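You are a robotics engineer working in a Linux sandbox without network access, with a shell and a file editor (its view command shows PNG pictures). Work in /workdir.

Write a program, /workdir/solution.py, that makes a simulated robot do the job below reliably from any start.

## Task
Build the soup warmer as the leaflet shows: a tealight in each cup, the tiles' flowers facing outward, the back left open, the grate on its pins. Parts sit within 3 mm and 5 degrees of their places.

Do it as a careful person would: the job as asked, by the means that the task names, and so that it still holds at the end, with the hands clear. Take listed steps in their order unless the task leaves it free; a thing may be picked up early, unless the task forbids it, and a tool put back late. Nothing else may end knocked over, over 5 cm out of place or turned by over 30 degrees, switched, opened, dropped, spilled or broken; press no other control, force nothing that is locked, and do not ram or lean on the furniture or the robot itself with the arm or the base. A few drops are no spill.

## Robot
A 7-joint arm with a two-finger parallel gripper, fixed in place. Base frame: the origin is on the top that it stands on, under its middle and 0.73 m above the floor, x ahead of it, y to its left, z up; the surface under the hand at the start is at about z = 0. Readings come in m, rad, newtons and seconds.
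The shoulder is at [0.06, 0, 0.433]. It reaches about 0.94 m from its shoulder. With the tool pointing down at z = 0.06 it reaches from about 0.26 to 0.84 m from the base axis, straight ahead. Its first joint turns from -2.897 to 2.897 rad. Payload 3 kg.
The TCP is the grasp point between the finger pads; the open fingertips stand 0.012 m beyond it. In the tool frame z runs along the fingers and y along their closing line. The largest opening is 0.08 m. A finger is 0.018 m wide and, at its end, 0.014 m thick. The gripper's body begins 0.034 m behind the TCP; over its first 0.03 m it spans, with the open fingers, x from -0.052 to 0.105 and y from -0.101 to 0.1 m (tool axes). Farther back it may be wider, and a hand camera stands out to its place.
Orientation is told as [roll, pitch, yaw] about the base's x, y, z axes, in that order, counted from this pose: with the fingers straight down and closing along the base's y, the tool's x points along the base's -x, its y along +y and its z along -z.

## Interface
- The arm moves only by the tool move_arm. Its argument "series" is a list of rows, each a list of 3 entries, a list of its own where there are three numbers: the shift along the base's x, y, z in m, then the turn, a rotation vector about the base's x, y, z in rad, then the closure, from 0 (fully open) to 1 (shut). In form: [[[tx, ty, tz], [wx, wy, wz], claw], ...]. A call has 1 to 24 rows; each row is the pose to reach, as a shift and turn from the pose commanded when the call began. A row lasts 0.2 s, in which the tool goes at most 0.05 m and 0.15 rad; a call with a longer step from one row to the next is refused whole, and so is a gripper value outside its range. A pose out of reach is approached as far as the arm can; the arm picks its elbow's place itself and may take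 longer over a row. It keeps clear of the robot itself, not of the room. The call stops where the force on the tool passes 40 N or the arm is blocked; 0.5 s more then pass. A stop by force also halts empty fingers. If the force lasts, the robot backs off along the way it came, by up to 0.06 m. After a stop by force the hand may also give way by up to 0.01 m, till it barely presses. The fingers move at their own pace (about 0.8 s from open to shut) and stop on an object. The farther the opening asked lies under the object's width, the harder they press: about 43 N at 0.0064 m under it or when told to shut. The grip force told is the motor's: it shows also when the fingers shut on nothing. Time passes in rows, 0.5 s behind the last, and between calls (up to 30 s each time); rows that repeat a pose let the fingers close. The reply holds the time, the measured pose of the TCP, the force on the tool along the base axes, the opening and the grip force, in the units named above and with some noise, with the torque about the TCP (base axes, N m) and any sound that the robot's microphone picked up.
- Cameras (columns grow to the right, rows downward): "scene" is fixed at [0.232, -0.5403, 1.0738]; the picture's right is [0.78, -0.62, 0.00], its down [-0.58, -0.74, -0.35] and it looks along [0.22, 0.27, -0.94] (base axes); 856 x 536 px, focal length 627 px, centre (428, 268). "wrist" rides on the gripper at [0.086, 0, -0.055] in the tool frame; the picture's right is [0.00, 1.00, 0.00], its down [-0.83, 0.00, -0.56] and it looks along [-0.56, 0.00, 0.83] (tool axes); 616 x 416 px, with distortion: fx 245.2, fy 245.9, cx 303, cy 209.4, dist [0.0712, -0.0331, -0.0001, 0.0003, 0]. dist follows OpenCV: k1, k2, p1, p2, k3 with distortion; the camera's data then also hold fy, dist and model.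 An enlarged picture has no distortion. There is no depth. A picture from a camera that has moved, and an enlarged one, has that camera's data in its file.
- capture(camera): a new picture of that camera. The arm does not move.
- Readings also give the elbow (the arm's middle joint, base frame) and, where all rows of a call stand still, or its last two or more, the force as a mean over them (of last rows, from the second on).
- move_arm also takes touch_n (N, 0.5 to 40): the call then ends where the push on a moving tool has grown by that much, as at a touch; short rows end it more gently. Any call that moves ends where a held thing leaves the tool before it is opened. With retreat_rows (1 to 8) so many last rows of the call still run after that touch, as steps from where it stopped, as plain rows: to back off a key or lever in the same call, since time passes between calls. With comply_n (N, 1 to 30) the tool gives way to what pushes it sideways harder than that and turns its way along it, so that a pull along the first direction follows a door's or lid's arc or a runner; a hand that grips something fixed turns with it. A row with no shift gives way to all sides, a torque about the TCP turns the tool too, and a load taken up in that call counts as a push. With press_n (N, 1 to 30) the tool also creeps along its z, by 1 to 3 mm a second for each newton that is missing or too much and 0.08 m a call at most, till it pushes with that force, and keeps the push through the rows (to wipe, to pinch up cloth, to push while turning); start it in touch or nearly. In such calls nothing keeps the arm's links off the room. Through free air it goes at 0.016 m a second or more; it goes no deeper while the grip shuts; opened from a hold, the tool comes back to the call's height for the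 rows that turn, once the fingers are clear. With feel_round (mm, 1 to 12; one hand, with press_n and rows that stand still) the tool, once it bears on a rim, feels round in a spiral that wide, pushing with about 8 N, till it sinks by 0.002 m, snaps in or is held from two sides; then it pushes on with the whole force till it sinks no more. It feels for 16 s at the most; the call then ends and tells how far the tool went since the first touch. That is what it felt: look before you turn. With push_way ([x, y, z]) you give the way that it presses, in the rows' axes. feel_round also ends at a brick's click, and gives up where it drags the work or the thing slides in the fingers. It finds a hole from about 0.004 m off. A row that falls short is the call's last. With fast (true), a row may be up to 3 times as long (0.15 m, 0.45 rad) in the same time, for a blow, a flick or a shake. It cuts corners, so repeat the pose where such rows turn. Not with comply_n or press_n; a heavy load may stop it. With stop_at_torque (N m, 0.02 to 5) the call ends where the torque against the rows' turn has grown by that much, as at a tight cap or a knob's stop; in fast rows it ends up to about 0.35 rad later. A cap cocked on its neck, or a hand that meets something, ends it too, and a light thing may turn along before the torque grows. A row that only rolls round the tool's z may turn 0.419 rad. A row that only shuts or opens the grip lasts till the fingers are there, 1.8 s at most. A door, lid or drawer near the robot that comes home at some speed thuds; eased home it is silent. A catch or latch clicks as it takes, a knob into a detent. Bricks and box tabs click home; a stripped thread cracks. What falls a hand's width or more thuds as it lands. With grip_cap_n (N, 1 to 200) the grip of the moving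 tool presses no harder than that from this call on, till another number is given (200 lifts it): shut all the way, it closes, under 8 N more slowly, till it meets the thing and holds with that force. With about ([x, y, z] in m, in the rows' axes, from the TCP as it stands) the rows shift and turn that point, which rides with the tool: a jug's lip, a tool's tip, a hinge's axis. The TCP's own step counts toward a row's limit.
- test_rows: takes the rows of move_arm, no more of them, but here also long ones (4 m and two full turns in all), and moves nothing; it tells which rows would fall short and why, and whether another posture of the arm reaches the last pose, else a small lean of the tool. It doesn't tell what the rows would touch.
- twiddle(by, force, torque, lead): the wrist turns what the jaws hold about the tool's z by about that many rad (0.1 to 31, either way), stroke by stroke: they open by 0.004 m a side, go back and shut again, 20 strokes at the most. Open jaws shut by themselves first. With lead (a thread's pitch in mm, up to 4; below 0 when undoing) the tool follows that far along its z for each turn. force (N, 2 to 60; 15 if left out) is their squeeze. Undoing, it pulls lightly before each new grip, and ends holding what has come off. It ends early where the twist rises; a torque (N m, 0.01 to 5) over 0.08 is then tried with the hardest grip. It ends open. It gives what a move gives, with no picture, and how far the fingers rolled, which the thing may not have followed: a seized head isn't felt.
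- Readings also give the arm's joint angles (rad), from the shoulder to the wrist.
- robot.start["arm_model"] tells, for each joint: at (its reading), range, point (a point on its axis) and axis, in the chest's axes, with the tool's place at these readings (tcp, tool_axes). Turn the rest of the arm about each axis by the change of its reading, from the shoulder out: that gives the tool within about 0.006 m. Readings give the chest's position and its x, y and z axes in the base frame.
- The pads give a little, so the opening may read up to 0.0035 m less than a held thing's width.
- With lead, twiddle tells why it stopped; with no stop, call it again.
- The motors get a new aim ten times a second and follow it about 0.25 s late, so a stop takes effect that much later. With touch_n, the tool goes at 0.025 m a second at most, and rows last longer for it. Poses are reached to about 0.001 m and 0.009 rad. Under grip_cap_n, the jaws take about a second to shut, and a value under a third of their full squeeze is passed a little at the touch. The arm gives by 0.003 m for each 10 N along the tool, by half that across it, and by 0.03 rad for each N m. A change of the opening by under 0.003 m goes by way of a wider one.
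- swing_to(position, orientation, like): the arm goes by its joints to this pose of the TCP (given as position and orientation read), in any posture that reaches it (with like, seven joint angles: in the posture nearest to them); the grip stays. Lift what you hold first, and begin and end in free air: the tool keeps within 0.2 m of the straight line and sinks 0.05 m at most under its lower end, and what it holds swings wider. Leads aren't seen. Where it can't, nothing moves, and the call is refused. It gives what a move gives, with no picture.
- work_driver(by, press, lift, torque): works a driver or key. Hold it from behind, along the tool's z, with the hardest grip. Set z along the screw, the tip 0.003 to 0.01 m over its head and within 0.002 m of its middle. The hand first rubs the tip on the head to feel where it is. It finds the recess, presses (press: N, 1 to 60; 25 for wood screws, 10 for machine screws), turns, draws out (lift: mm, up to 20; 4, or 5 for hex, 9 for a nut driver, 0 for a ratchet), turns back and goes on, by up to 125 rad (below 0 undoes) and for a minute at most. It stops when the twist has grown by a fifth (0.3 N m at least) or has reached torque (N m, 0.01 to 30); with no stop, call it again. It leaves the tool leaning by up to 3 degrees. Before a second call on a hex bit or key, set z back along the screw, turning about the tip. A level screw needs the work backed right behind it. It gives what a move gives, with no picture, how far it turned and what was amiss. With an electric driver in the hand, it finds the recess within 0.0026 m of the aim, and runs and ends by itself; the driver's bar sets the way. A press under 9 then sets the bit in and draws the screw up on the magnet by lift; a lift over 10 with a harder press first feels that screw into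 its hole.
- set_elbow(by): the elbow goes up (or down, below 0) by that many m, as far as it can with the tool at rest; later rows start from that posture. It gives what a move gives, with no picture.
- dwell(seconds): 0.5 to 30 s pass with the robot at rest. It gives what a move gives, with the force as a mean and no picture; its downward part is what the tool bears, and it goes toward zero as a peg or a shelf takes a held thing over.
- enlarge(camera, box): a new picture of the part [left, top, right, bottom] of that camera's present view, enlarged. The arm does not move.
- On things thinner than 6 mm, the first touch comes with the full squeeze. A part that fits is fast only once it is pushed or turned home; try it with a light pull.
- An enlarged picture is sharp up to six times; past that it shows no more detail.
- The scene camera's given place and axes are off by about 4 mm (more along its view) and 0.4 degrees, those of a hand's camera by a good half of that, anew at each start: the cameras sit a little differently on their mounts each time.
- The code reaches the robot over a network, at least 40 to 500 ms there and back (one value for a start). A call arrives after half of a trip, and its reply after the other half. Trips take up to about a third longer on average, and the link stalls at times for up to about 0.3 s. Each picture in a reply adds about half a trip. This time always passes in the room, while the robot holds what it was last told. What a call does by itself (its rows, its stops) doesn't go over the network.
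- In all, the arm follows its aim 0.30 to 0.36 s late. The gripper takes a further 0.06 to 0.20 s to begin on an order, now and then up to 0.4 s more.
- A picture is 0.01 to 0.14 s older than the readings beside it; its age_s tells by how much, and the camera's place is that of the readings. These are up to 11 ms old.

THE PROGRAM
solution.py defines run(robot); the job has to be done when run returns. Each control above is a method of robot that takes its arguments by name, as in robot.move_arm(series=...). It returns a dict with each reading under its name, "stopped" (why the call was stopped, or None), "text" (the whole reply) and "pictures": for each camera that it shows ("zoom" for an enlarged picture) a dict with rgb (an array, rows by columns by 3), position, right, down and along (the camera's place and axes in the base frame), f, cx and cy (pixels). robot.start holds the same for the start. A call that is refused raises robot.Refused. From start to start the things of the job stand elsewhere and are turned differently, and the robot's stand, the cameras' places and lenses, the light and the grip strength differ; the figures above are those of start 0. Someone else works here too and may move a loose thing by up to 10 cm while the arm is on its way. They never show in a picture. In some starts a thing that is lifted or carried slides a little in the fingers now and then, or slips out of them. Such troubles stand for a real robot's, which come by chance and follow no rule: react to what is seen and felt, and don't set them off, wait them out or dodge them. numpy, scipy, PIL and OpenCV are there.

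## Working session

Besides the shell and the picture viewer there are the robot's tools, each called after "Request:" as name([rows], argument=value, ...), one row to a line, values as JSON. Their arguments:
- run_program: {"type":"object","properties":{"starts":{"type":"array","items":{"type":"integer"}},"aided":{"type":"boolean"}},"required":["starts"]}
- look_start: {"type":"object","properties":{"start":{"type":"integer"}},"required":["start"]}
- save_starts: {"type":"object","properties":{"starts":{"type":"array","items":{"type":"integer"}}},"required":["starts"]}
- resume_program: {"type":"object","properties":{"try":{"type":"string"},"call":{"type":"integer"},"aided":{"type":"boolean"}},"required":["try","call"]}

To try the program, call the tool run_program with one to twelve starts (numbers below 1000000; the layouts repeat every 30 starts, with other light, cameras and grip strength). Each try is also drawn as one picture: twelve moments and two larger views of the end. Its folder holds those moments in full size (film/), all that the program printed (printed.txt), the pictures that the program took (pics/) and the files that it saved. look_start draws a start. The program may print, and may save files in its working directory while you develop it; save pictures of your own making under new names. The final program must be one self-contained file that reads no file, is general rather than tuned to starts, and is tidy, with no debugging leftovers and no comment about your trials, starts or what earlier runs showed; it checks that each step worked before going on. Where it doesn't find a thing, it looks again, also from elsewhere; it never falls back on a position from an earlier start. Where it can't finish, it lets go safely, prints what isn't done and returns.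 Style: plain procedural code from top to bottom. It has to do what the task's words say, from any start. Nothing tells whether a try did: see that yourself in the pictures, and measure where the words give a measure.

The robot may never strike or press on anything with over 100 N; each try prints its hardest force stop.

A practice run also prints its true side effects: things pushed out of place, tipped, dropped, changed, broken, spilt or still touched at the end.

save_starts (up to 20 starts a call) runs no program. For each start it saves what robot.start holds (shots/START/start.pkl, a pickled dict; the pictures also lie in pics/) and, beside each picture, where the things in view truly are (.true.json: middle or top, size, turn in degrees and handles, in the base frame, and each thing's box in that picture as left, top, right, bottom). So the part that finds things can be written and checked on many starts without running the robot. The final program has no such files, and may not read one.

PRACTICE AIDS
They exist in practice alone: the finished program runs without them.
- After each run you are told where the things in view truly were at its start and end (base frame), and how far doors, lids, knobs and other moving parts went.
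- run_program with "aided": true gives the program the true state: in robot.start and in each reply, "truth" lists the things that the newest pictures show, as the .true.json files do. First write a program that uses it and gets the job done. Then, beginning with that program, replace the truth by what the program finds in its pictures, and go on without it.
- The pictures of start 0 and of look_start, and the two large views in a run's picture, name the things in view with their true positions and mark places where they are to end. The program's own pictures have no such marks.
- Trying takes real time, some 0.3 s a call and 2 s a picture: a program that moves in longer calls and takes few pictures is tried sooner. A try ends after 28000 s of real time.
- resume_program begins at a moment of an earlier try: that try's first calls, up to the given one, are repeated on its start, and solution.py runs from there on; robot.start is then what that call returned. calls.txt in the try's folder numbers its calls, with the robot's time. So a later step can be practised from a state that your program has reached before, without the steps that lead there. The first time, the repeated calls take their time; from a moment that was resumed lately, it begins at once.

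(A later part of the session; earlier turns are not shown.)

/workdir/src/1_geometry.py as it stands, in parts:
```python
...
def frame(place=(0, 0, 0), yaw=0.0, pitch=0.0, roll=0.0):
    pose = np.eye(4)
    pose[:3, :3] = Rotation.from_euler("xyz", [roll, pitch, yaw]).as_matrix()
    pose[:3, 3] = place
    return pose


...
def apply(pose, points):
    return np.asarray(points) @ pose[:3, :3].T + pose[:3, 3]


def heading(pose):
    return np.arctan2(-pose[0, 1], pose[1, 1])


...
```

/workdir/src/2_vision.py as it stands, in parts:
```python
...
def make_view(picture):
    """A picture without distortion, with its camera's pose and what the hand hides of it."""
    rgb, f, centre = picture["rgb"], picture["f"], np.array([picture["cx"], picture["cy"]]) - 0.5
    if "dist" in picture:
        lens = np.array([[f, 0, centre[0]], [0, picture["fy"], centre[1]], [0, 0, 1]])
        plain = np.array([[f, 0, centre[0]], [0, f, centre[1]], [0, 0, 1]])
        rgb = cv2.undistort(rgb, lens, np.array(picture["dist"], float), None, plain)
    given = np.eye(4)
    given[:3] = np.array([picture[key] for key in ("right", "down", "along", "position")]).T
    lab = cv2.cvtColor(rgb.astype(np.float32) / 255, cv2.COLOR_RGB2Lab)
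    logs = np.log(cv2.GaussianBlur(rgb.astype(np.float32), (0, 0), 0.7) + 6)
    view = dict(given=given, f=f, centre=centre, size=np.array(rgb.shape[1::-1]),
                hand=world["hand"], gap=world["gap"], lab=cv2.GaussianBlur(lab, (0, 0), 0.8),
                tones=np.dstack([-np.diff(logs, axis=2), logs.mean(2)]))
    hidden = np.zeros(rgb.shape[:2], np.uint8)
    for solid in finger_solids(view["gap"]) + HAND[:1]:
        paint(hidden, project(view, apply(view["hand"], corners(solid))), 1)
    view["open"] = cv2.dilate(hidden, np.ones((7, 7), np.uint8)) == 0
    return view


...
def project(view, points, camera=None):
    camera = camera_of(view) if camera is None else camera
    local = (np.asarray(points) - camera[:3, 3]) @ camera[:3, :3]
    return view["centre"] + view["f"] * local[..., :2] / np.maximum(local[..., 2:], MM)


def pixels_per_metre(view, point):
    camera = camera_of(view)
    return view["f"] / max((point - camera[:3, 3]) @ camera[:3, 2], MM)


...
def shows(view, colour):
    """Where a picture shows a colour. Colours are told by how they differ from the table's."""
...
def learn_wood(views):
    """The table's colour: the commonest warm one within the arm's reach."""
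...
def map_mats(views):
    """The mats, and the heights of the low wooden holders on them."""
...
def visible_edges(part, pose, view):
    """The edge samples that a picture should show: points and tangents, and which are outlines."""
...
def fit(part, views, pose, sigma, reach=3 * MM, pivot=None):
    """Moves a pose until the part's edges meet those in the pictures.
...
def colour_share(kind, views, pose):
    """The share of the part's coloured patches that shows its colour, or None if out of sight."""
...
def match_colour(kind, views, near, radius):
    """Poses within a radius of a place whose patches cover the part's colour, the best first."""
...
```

View /workdir/v/b.png

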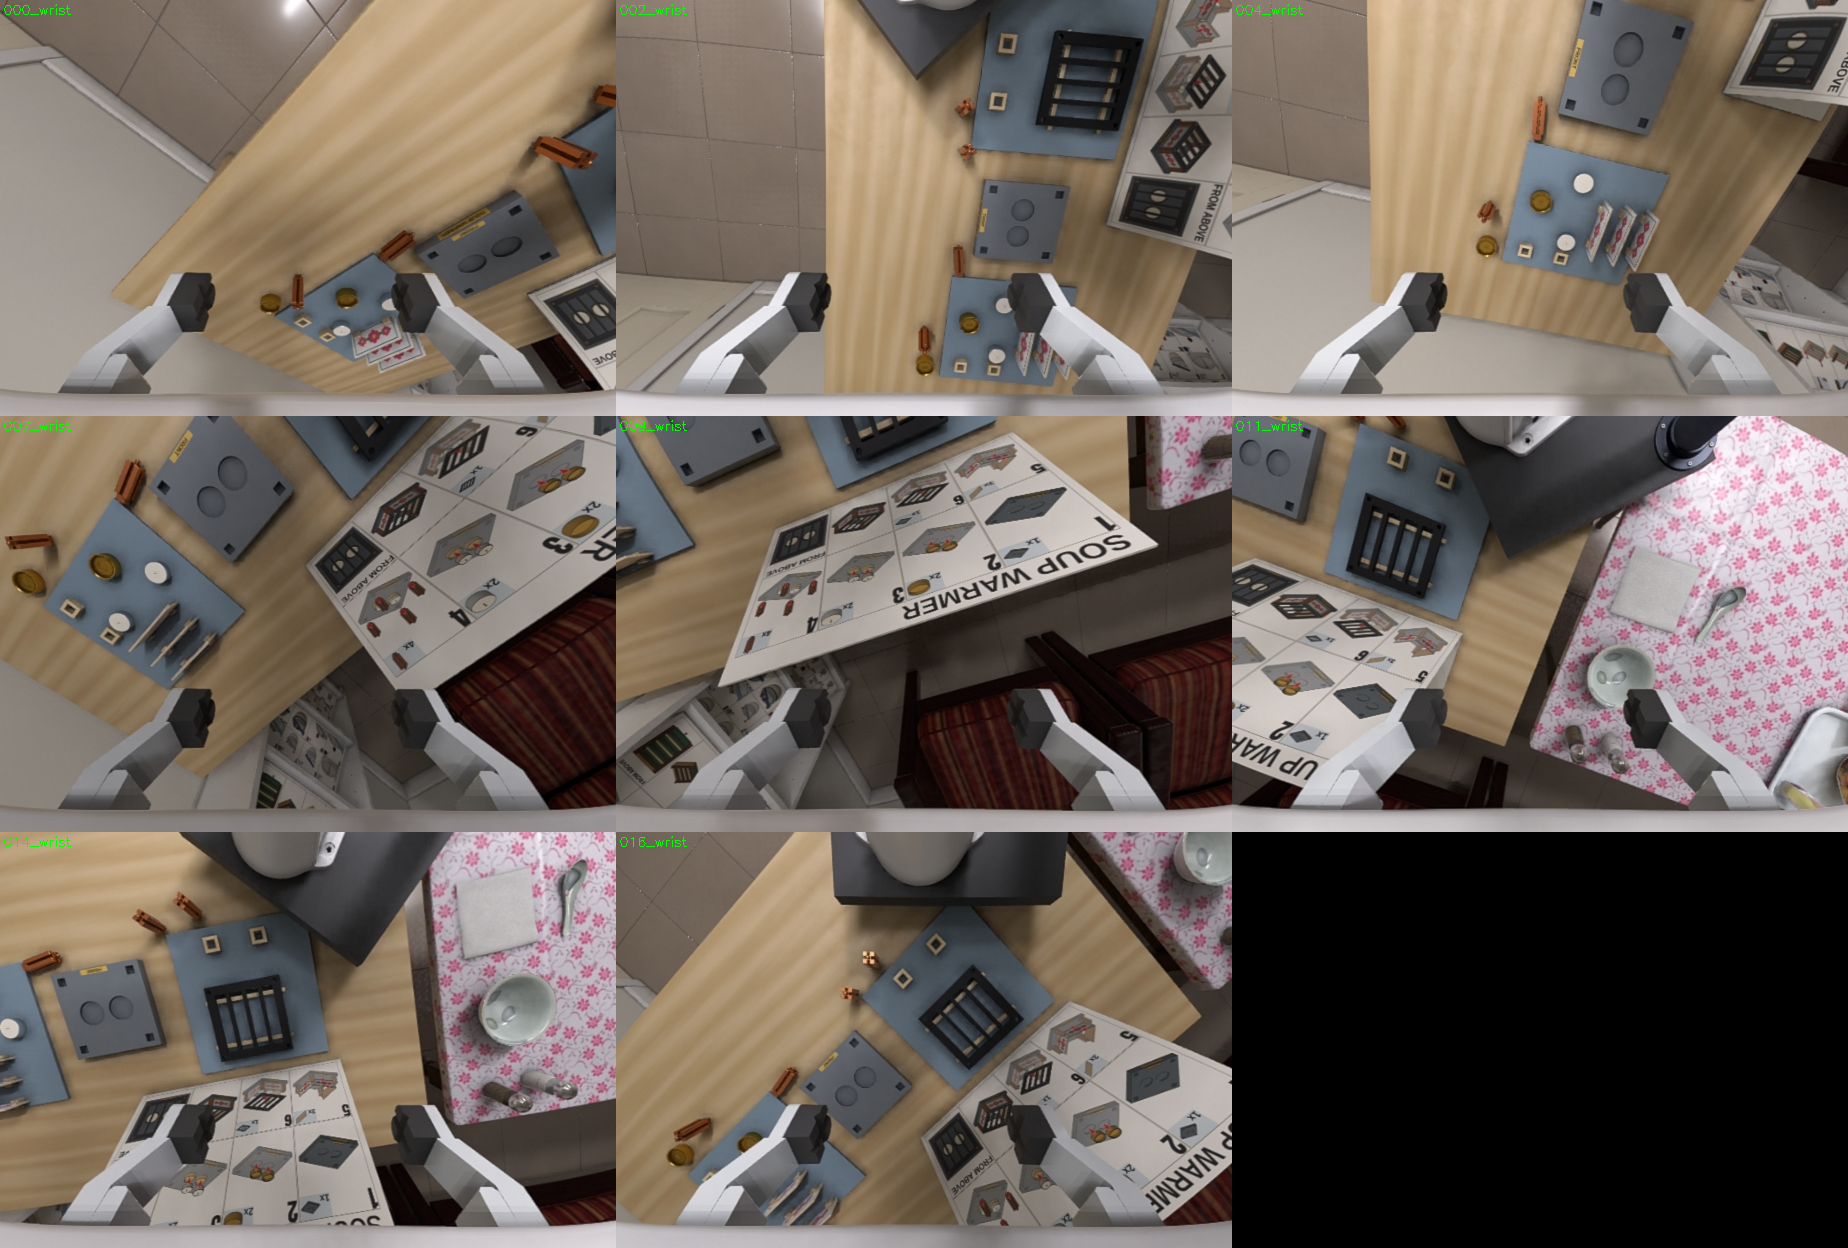

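```bash
cd /workdir && cat > dev/lib.py <<'EOF'
import pickle,glob,sys,time,json,os
for f in sorted(glob.glob('/workdir/src/*.py')): exec(compile(open(f).read(),f,'exec'))
np.set_printoptions(precision=1,suppress=True,linewidth=200)
def load_survey(n):
    d=glob.glob(f'/workdir/runs/00[78]_start{n}')[0]
    D=pickle.load(open(d+'/D.pkl','rb'))
    T=list({tuple(x['centre']):x for _,_,t in D for x in t}.values())
    world.clear(); world.update(mount=np.eye(4),gap=0.08,parts=[],tall=np.zeros(MAP_POINTS.shape[:2],np.float32))
    views=[]
    for c,(p,R),_ in D:
        H=np.eye(4); H[:3,:3]=R@np.diag([-1,1,-1]); H[:3,3]=p; world['hand']=H; views.append(make_view(c)); views[-1]['rgb']=rgb_of(views[-1])
    return views,T
def rgb_of(v): return (np.clip(cv2.cvtColor(v['lab'],cv2.COLOR_Lab2RGB),0,1)*255).astype(np.uint8)
COL=dict(wood=(90,70,40),blue=(0,0,255),slate=(0,200,200),white=(255,255,255),black=(0,120,0),copper=(255,80,0),gold=(255,255,0),pink=(255,0,255))
def classes(v):
    im=np.zeros(v['lab'].shape,np.uint8)
    for k,c in COL.items(): im[shows(v,k)]=c
    return im
def save(ims,cols,name='/workdir/v/a.png',scale=1):
    ims=[cv2.resize(i,None,fx=scale,fy=scale,interpolation=cv2.INTER_AREA if scale<1 else cv2.INTER_CUBIC) for i in ims]
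    h=max(i.shape[0] for i in ims); w=max(i.shape[1] for i in ims)
    M=np.zeros((-(-len(ims)//cols)*h,cols*w,3),np.uint8)
    for k,i in enumerate(ims): M[k//cols*h:k//cols*h+i.shape[0],k%cols*w:k%cols*w+i.shape[1]]=i
    cv2.imwrite(name,M[...,::-1])
EOF
cat > /tmp/t.py <<'EOF'
exec(open('/workdir/dev/lib.py').read())
ims=[]
for n in (0,9,12,13,14,17,21,24):
    views,T=load_survey(n); learn_wood(views); print(n,np.round(world['wood'],2).tolist())
    ims+=[views[0]['rgb'],classes(views[0])]
save(ims,4,scale=0.75)
EOF
python3 /tmp/t.py
```

```text
0 [0.1599999964237213, 0.25999999046325684, 4.849999904632568]
9 [0.14000000059604645, 0.23000000417232513, 4.820000171661377]
12 [0.10999999940395355, 0.23000000417232513, 4.889999866485596]
13 [0.15000000596046448, 0.25, 5.010000228881836]
14 [0.1599999964237213, 0.23000000417232513, 4.78000020980835]
17 [0.1899999976158142, 0.3100000023841858, 4.920000076293945]
21 [0.15000000596046448, 0.23999999463558197, 4.849999904632568]
24 [0.15000000596046448, 0.25, 5.019999980926514]
```

View /workdir/v/a.png

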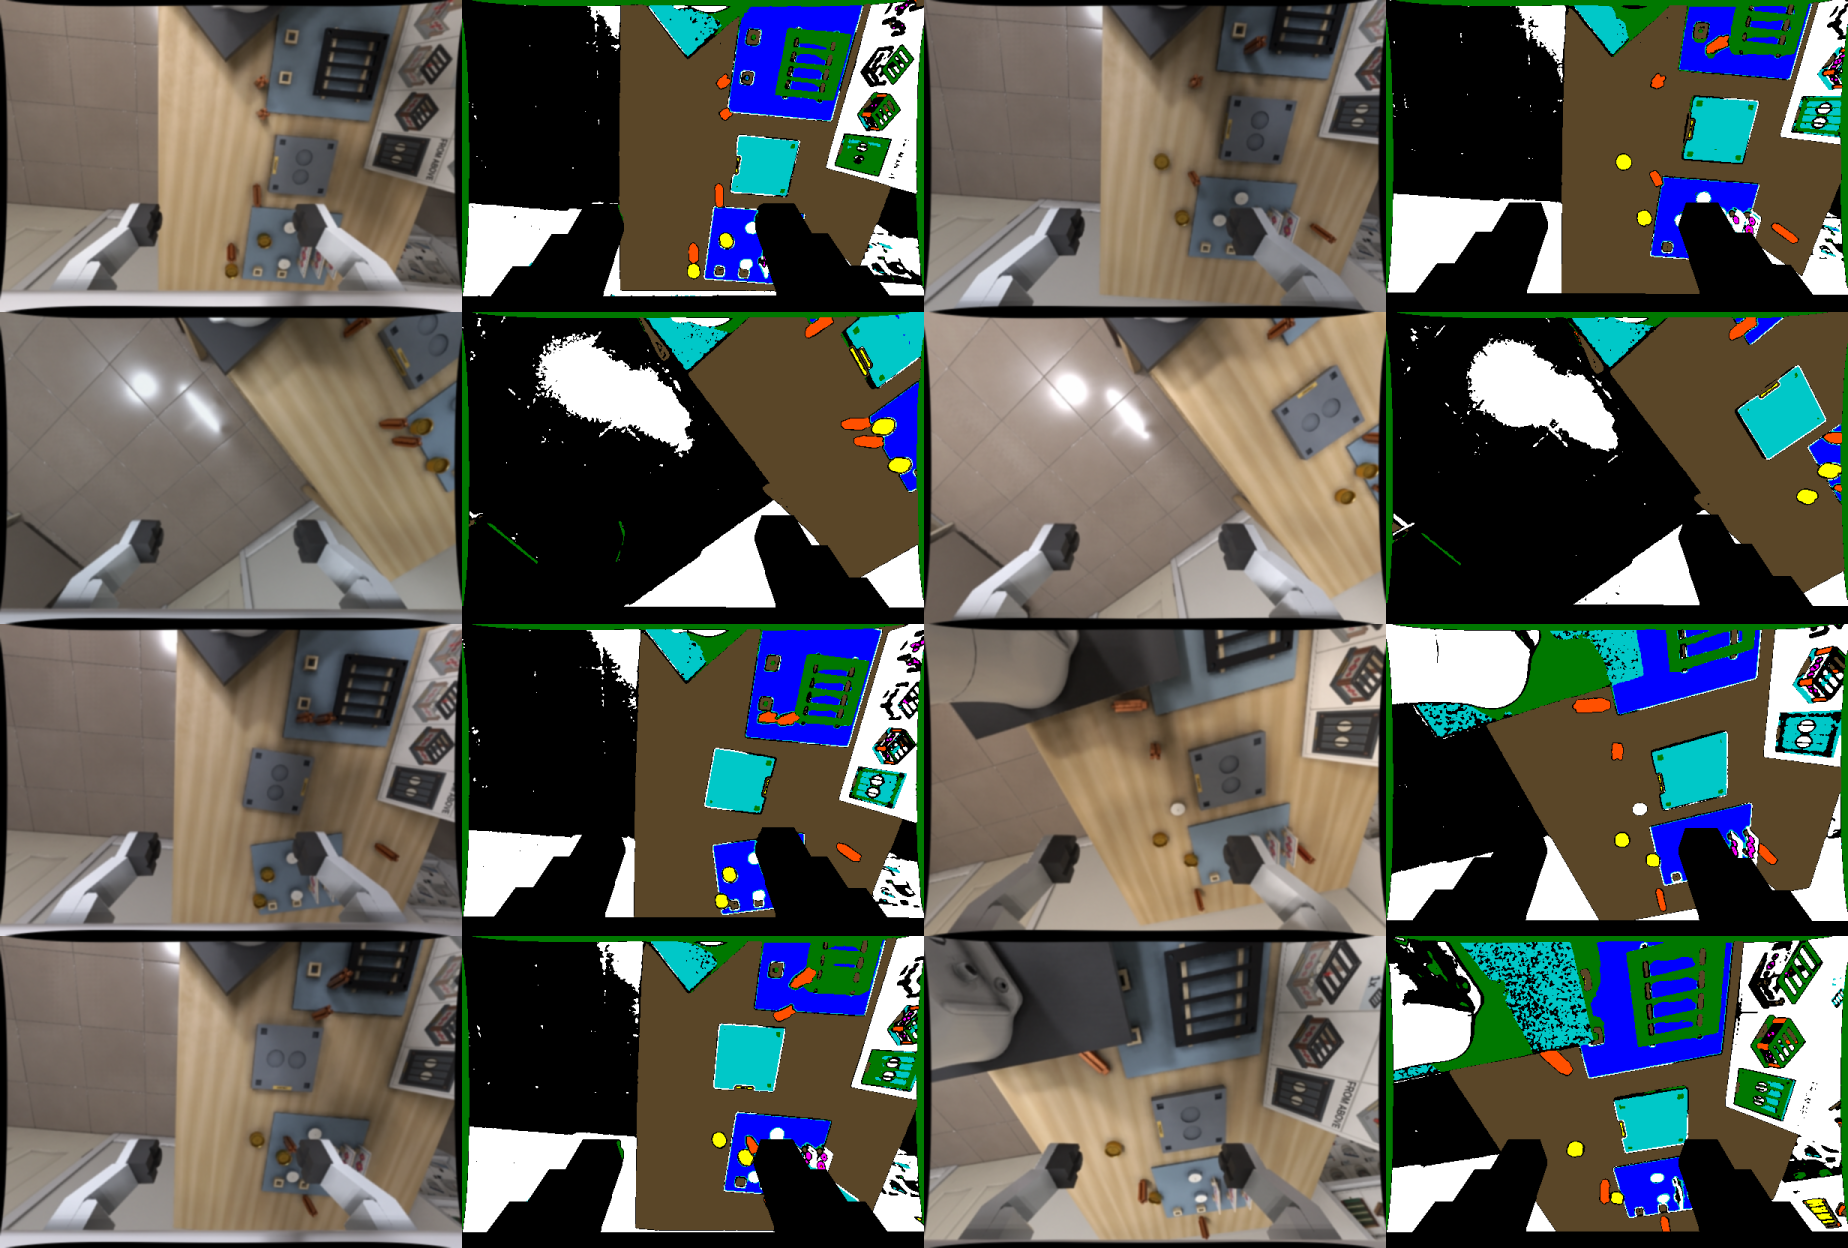

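```bash
cd /workdir && python3 - <<'EOF'
import re
s=open('src/2_vision.py').read()
s=s.replace('''    rgb, f, centre = picture["rgb"], picture["f"], np.array([picture["cx"], picture["cy"]]) - 0.5
    if "dist" in picture:
        lens = np.array([[f, 0, centre[0]], [0, picture["fy"], centre[1]], [0, 0, 1]])
        plain = np.array([[f, 0, centre[0]], [0, f, centre[1]], [0, 0, 1]])
        rgb = cv2.undistort(rgb, lens, np.array(picture["dist"], float), None, plain)
''','''    rgb, f, centre = picture["rgb"], picture["f"], np.array([picture["cx"], picture["cy"]]) - 0.5
    hidden = np.zeros(rgb.shape[:2], np.uint8)
    if "dist" in picture:
        lens = np.array([[f, 0, centre[0]], [0, picture["fy"], centre[1]], [0, 0, 1]])
        plain = np.array([[f, 0, centre[0]], [0, f, centre[1]], [0, 0, 1]])
        maps = cv2.initUndistortRectifyMap(lens, np.array(picture["dist"], float), None, plain,
                                           rgb.shape[1::-1], cv2.CV_32FC1)
        rgb = cv2.remap(rgb, *maps, cv2.INTER_CUBIC, borderMode=cv2.BORDER_REPLICATE)
        hidden = cv2.remap(hidden, *maps, cv2.INTER_NEAREST, borderValue=1)
''')
s=s.replace('''    hidden = np.zeros(rgb.shape[:2], np.uint8)
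    for solid in finger''','''    for solid in finger''')
open('src/2_vision.py','w').write(s)
EOF
cat >> dev/lib.py <<'EOF'
def truth_pose(t):
    return frame(t['centre'],yaw=t['yaw']*DEG)
def draw_part(im,part,pose,v,col=(0,255,0),sc=1):
    pts,tan,o=visible_edges(part,pose,v)
    if len(pts):
        for u,oo in zip(project(v,apply(pose,pts)),o):
            cv2.circle(im,tuple(np.round((u+.5)*sc*16-8).astype(int)),10,col if oo else (255,0,255),-1,cv2.LINE_AA,4)
def crop(v,part,poses,r=0.06,size=300):
    c=project(v,poses[0][:3,3]); h=r*pixels_per_metre(v,poses[0][:3,3]); sc=size/(2*h)
    M=np.array([[sc,0,size/2-sc*c[0]],[0,sc,size/2-sc*c[1]]]); im=cv2.warpAffine(rgb_of(v),M,(size,size),flags=cv2.INTER_CUBIC)
    for pose,col in zip(poses,[(0,255,0),(255,0,0),(0,0,255)]):
        pts,tan,o=visible_edges(part,pose,v)
        if len(pts):
            for u,oo in zip(project(v,apply(pose,pts)),o):
                cv2.circle(im,tuple(np.round(((u-c)*sc+size/2)*16).astype(int)),16 if oo else 6,col,-1,cv2.LINE_AA,4)
    return im
EOF
cat > /tmp/t.py <<'EOF'
exec(open('/workdir/dev/lib.py').read())
ims=[]
for n in (0,12,13):
    views,T=load_survey(n); learn_wood(views); t0=time.time(); map_mats(views); print('mats',time.time()-t0)
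    t=[t for t in T if 'base' in t['name']][0]; tp=truth_pose(t); part=dict(kind='base')
    t0=time.time(); g=match_colour('base',views,tp[:3,3]+[.01,.01,0],.06); print('match',time.time()-t0,len(g),(g[0][:3,3]-tp[:3,3])*1000,heading(g[0])/DEG,t['yaw'])
    t0=time.time(); p,s=fit(part,views,tp,[5*MM,5*MM,.2*MM,.2*DEG,.2*DEG,10*DEG],4*MM); print('fit',time.time()-t0,round(s,2),(p[:3,3]-tp[:3,3])*1000,colour_share('base',views,p))
    ims+=[crop(v,part,[tp],.13,260) for v in views]
save(ims,7)
EOF
python3 /tmp/t.py
```

```text
mats 1.3059368133544922
match 0.2909395694732666 9 [-3.2  2.3  0. ] 50.00000000000001 -45.0
fit 0.1510753631591797 0.53 [-2.6  0.8 -0.2] 0.8753051362526777
mats 1.048025369644165
match 0.2352921962738037 9 [-0.5 -0.5  0. ] -0.0 0.0
fit 0.13666939735412598 0.47 [ 2.7  1.2 -0.1] 0.847694143279556
mats 1.112363576889038
match 0.25751662254333496 7 [-0.5 -3.2  0. ] -0.0 -91.0
fit 0.15873312950134277 0.71 [ 1.3 -1.7 -0.1] 0.8991150796828702
```

View /workdir/v/a.png

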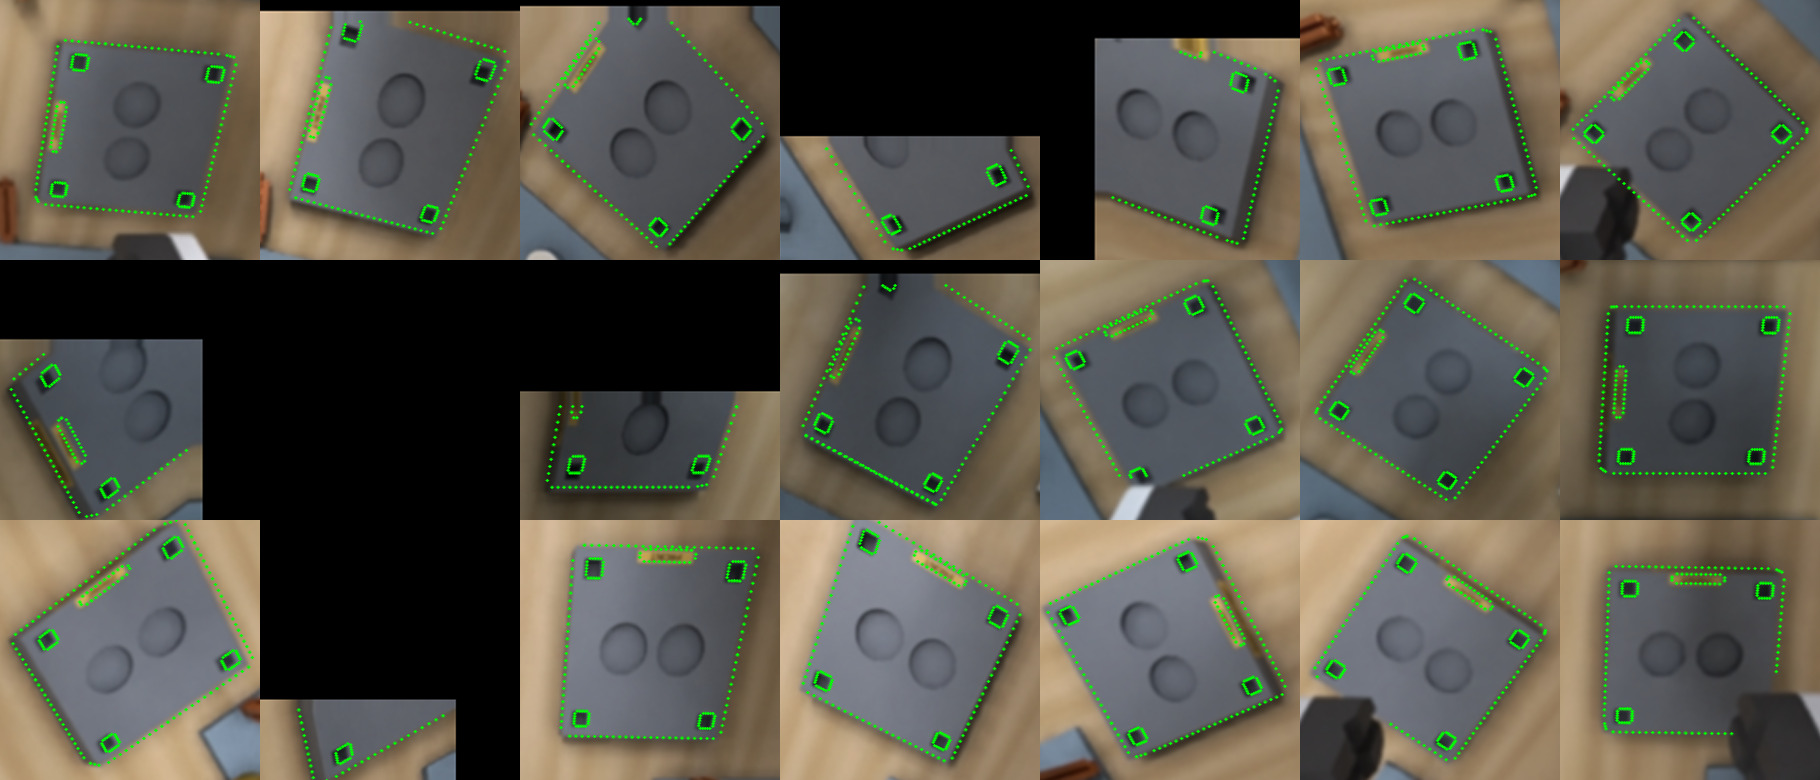

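```bash
cd /workdir && python3 - <<'EOF'
import pickle,json,numpy as np,glob
np.set_printoptions(precision=3,suppress=True,linewidth=200)
s=pickle.load(open('shots/0/start.pkl','rb')); print(json.dumps(s['arm_model'])[:1500])
print([k for k in s])
for n in range(0,30,3):
    s=pickle.load(open(f'shots/{n}/start.pkl','rb')); m=s['arm_model']
    print(n,s['position'],s['orientation'],s['chest position'],np.array(s['joint angles']))
print(open(glob.glob('shots/17/pics/*scene.true.json')[0]).read()[:1500])
EOF
cat runs/005_start18/calls.txt | head -8; ls runs/005_start18 runs/007_start0
```

```text
{"at": [-1.11404, 0.08657, -0.02478, 2.43822, 0.00367, 0.6168, -1.14197], "range": [[-2.86234, 2.86234], [-1.72788, 1.72788], [-2.86234, 2.86234], [0.10472, 3.03687], [-2.86234, 2.86234], [-0.57596, 3.12414], [-3.64774, 2.07694]], "point": [[0.06, 0.0, 0.0], [0.06, 0.0, 0.0], [0.072, -0.0245, 0.3149], [0.1065, -0.0992, 0.3077], [0.2272, -0.3622, 0.0422], [0.2272, -0.3622, 0.0422], [0.2638, -0.4422, -0.0648]], "axis": [[0.0, 0.0, 1.0], [0.8975, 0.441, 0.0], [0.0381, -0.0776, 0.9963], [0.9081, 0.4188, -0.0021], [0.2407, -0.526, -0.8157], [0.9093, 0.4161, 0.0], [0.0, 0.0, -1.0]], "slides": [false, false, false, false, false, false, false], "tcp": [0.2638, -0.4422, -0.1648], "tool_axes": [[-1.0, -0.0004, 0.0], [-0.0004, 1.0, 0.0], [0.0, 0.0, -1.0]]}
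['stopped', 'text', 't', 'position', 'orientation', 'force', 'torque', 'finger_gap', 'grip_force', 'joint angles', 'elbow', 'chest position', 'chest axes', 'pictures', 'arm_model']
0 [0.2639, -0.4421, 0.268] [0.0, 0.0, 0.0] [0.0, -0.0001, 0.4328] [-1.114  0.087 -0.024  2.438  0.003  0.616 -1.141]
3 [0.4443, 0.1461, 0.2516] [0.0, 0.0, 0.0] [0.0001, 0.0, 0.4329] [ 0.328 -0.059  0.037  2.691  0.005  0.511  0.36 ]
6 [0.4611, 0.1729, 0.3241] [0.0, 0.0, 0.0] [-0.0, -0.0002, 0.4331] [ 0.367 -0.168  0.04   2.567  0.01   0.742  0.398]
9 [0.5122, 0.2258, 0.3078] [0.0, 0.0, 0.002] [0.0, -0.0, 0.4328] [ 0.438  0.052  0.024  2.354 -0.002  0.735  0.463]
12 [0.4829, 0.048, 0.3065] [0.0, 0.0, 0.0] [-0.0, -0.0001, 0.433] [ 0.073 -0.162  0.04   2.618  0.01   0.686  0.105]
15 [0.4808, -0.0628, 0.2887] [0.0, 0.0, 0.0] [-0.0, -0.0001, 0.4329] [ 0.4   -0.14  -0.562  2.627 -0.126  0.637 -0.058]
18 [0.4189, -0.245, 0.3396] [0.0, 0.0, 0.0] [-0.0001, -0.0001, 0.433] [-0.578 -0.206 -0.023  2.56  -0.007  0.787 -0.595]
21 [0.3046, -0.3778, 0.3458] [0.0, 0.0, 0.0] [0.0, -0.0, 0.4331] [-0.998 -0.171  0.002  2.505  0.     0.808 -0.998]
24 [0.1265, 0.407, 0.2622] [0.0, 0.0, 0.0] [0.0, -0.0001, 0.433] [ 1.356 -0.087  0.054  2.683  0.009  0.545  1.403]
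27 [0.4999, 0.0079, 0.283] [0.0, 0.0, 0.0] [0.0, -0.0001, 0.433] [ 0.225 -0.068 -0.209  2.587 -0.024  0.623  0.035]
{"time_s": 0.0, "things": [{"name": "warmer base", "centre": [0.38, 0.3, 0.011], "size": [0.165, 0.165, 0.022], "yaw": 0.0, "tilt": 0, "foot_top_z": [0.0, 0.022], "box": [335, 250, 458, 369]}, {"name": "candle cup", "centre": [0.539, 0.088, 0.009], "size": [0.045, 0.045, 0.018], "yaw": -120.0, "tilt": 0, "foot_top_z": [0.0, 0.018], "box": [516, 386, 546, 416]}, {"name": "tealight", "centre": [0.444, 0.161, 0.008], "size": [0.038, 0.038, 0.016], "yaw": 83.0, "tilt": 0, "foot_top_z": [0.0, 0.016], "box": [447, 362, 471, 388]}, {"name": "candle cup", "centre": [0.646, 0.16, 0.014], "size": [0.045, 0.045, 0.018], "yaw": 119.0, "tilt": 14, "foot_top_z": [-0.002, 0.03], "box": [563, 325, 592, 353]}, {"name": "tealight", "centre": [0.682, 0.283, 0.016], "size": [0.038, 0.038, 0.016], "yaw": -23.0, "tilt": 0, "foot_top_z": [0.008, 0.024], "box": [557, 255, 582, 279]}, {"name": "grooved post", "centre": [0.816, 0.152, 0.037], "size": [0.02, 0.02, 0.073], "yaw": -178.0, "tilt": 0, "foot_top_z": [0.0, 0.073], "box": [666, 296, 694, 322]}, {"name": "grooved post", "centre": [0.688, 0.481, 0.037], "size": [0.02, 0.02, 0.073], "yaw": 133.0, "tilt": 0, "foot_top_z": [0.0, 0.073], "box": [524, 150, 543, 179]}, {"name": "grooved post", "centre": [0.171, 0.12, 0.01], "size": [0.02, 0.02, 0.073], "yaw": 167.0, "tilt": 90, "foot_top_z": [0.0, 0.02], "box": [288, 426, 303, 477]}, {"name": "grooved post", "centre": [0.268, 0.146, 0.037], "size": [0.02, 0.02, 0.073], "yaw": 69.0, "tilt": 0, "foot_t
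1 2.1 s move_arm
2 2.5 s capture
3 3.0 s enlarge
4 5.2 s move_arm
5 7.2 s move_arm
6 7.6 s capture
7 8.1 s enlarge
8 8.7 s capture
runs/005_start18:
D.pkl
calls.txt
film
film.png
pics
printed.txt
solution.py

runs/007_start0:
D.pkl
calls.txt
film
film.png
pics
printed.txt
solution.py
```

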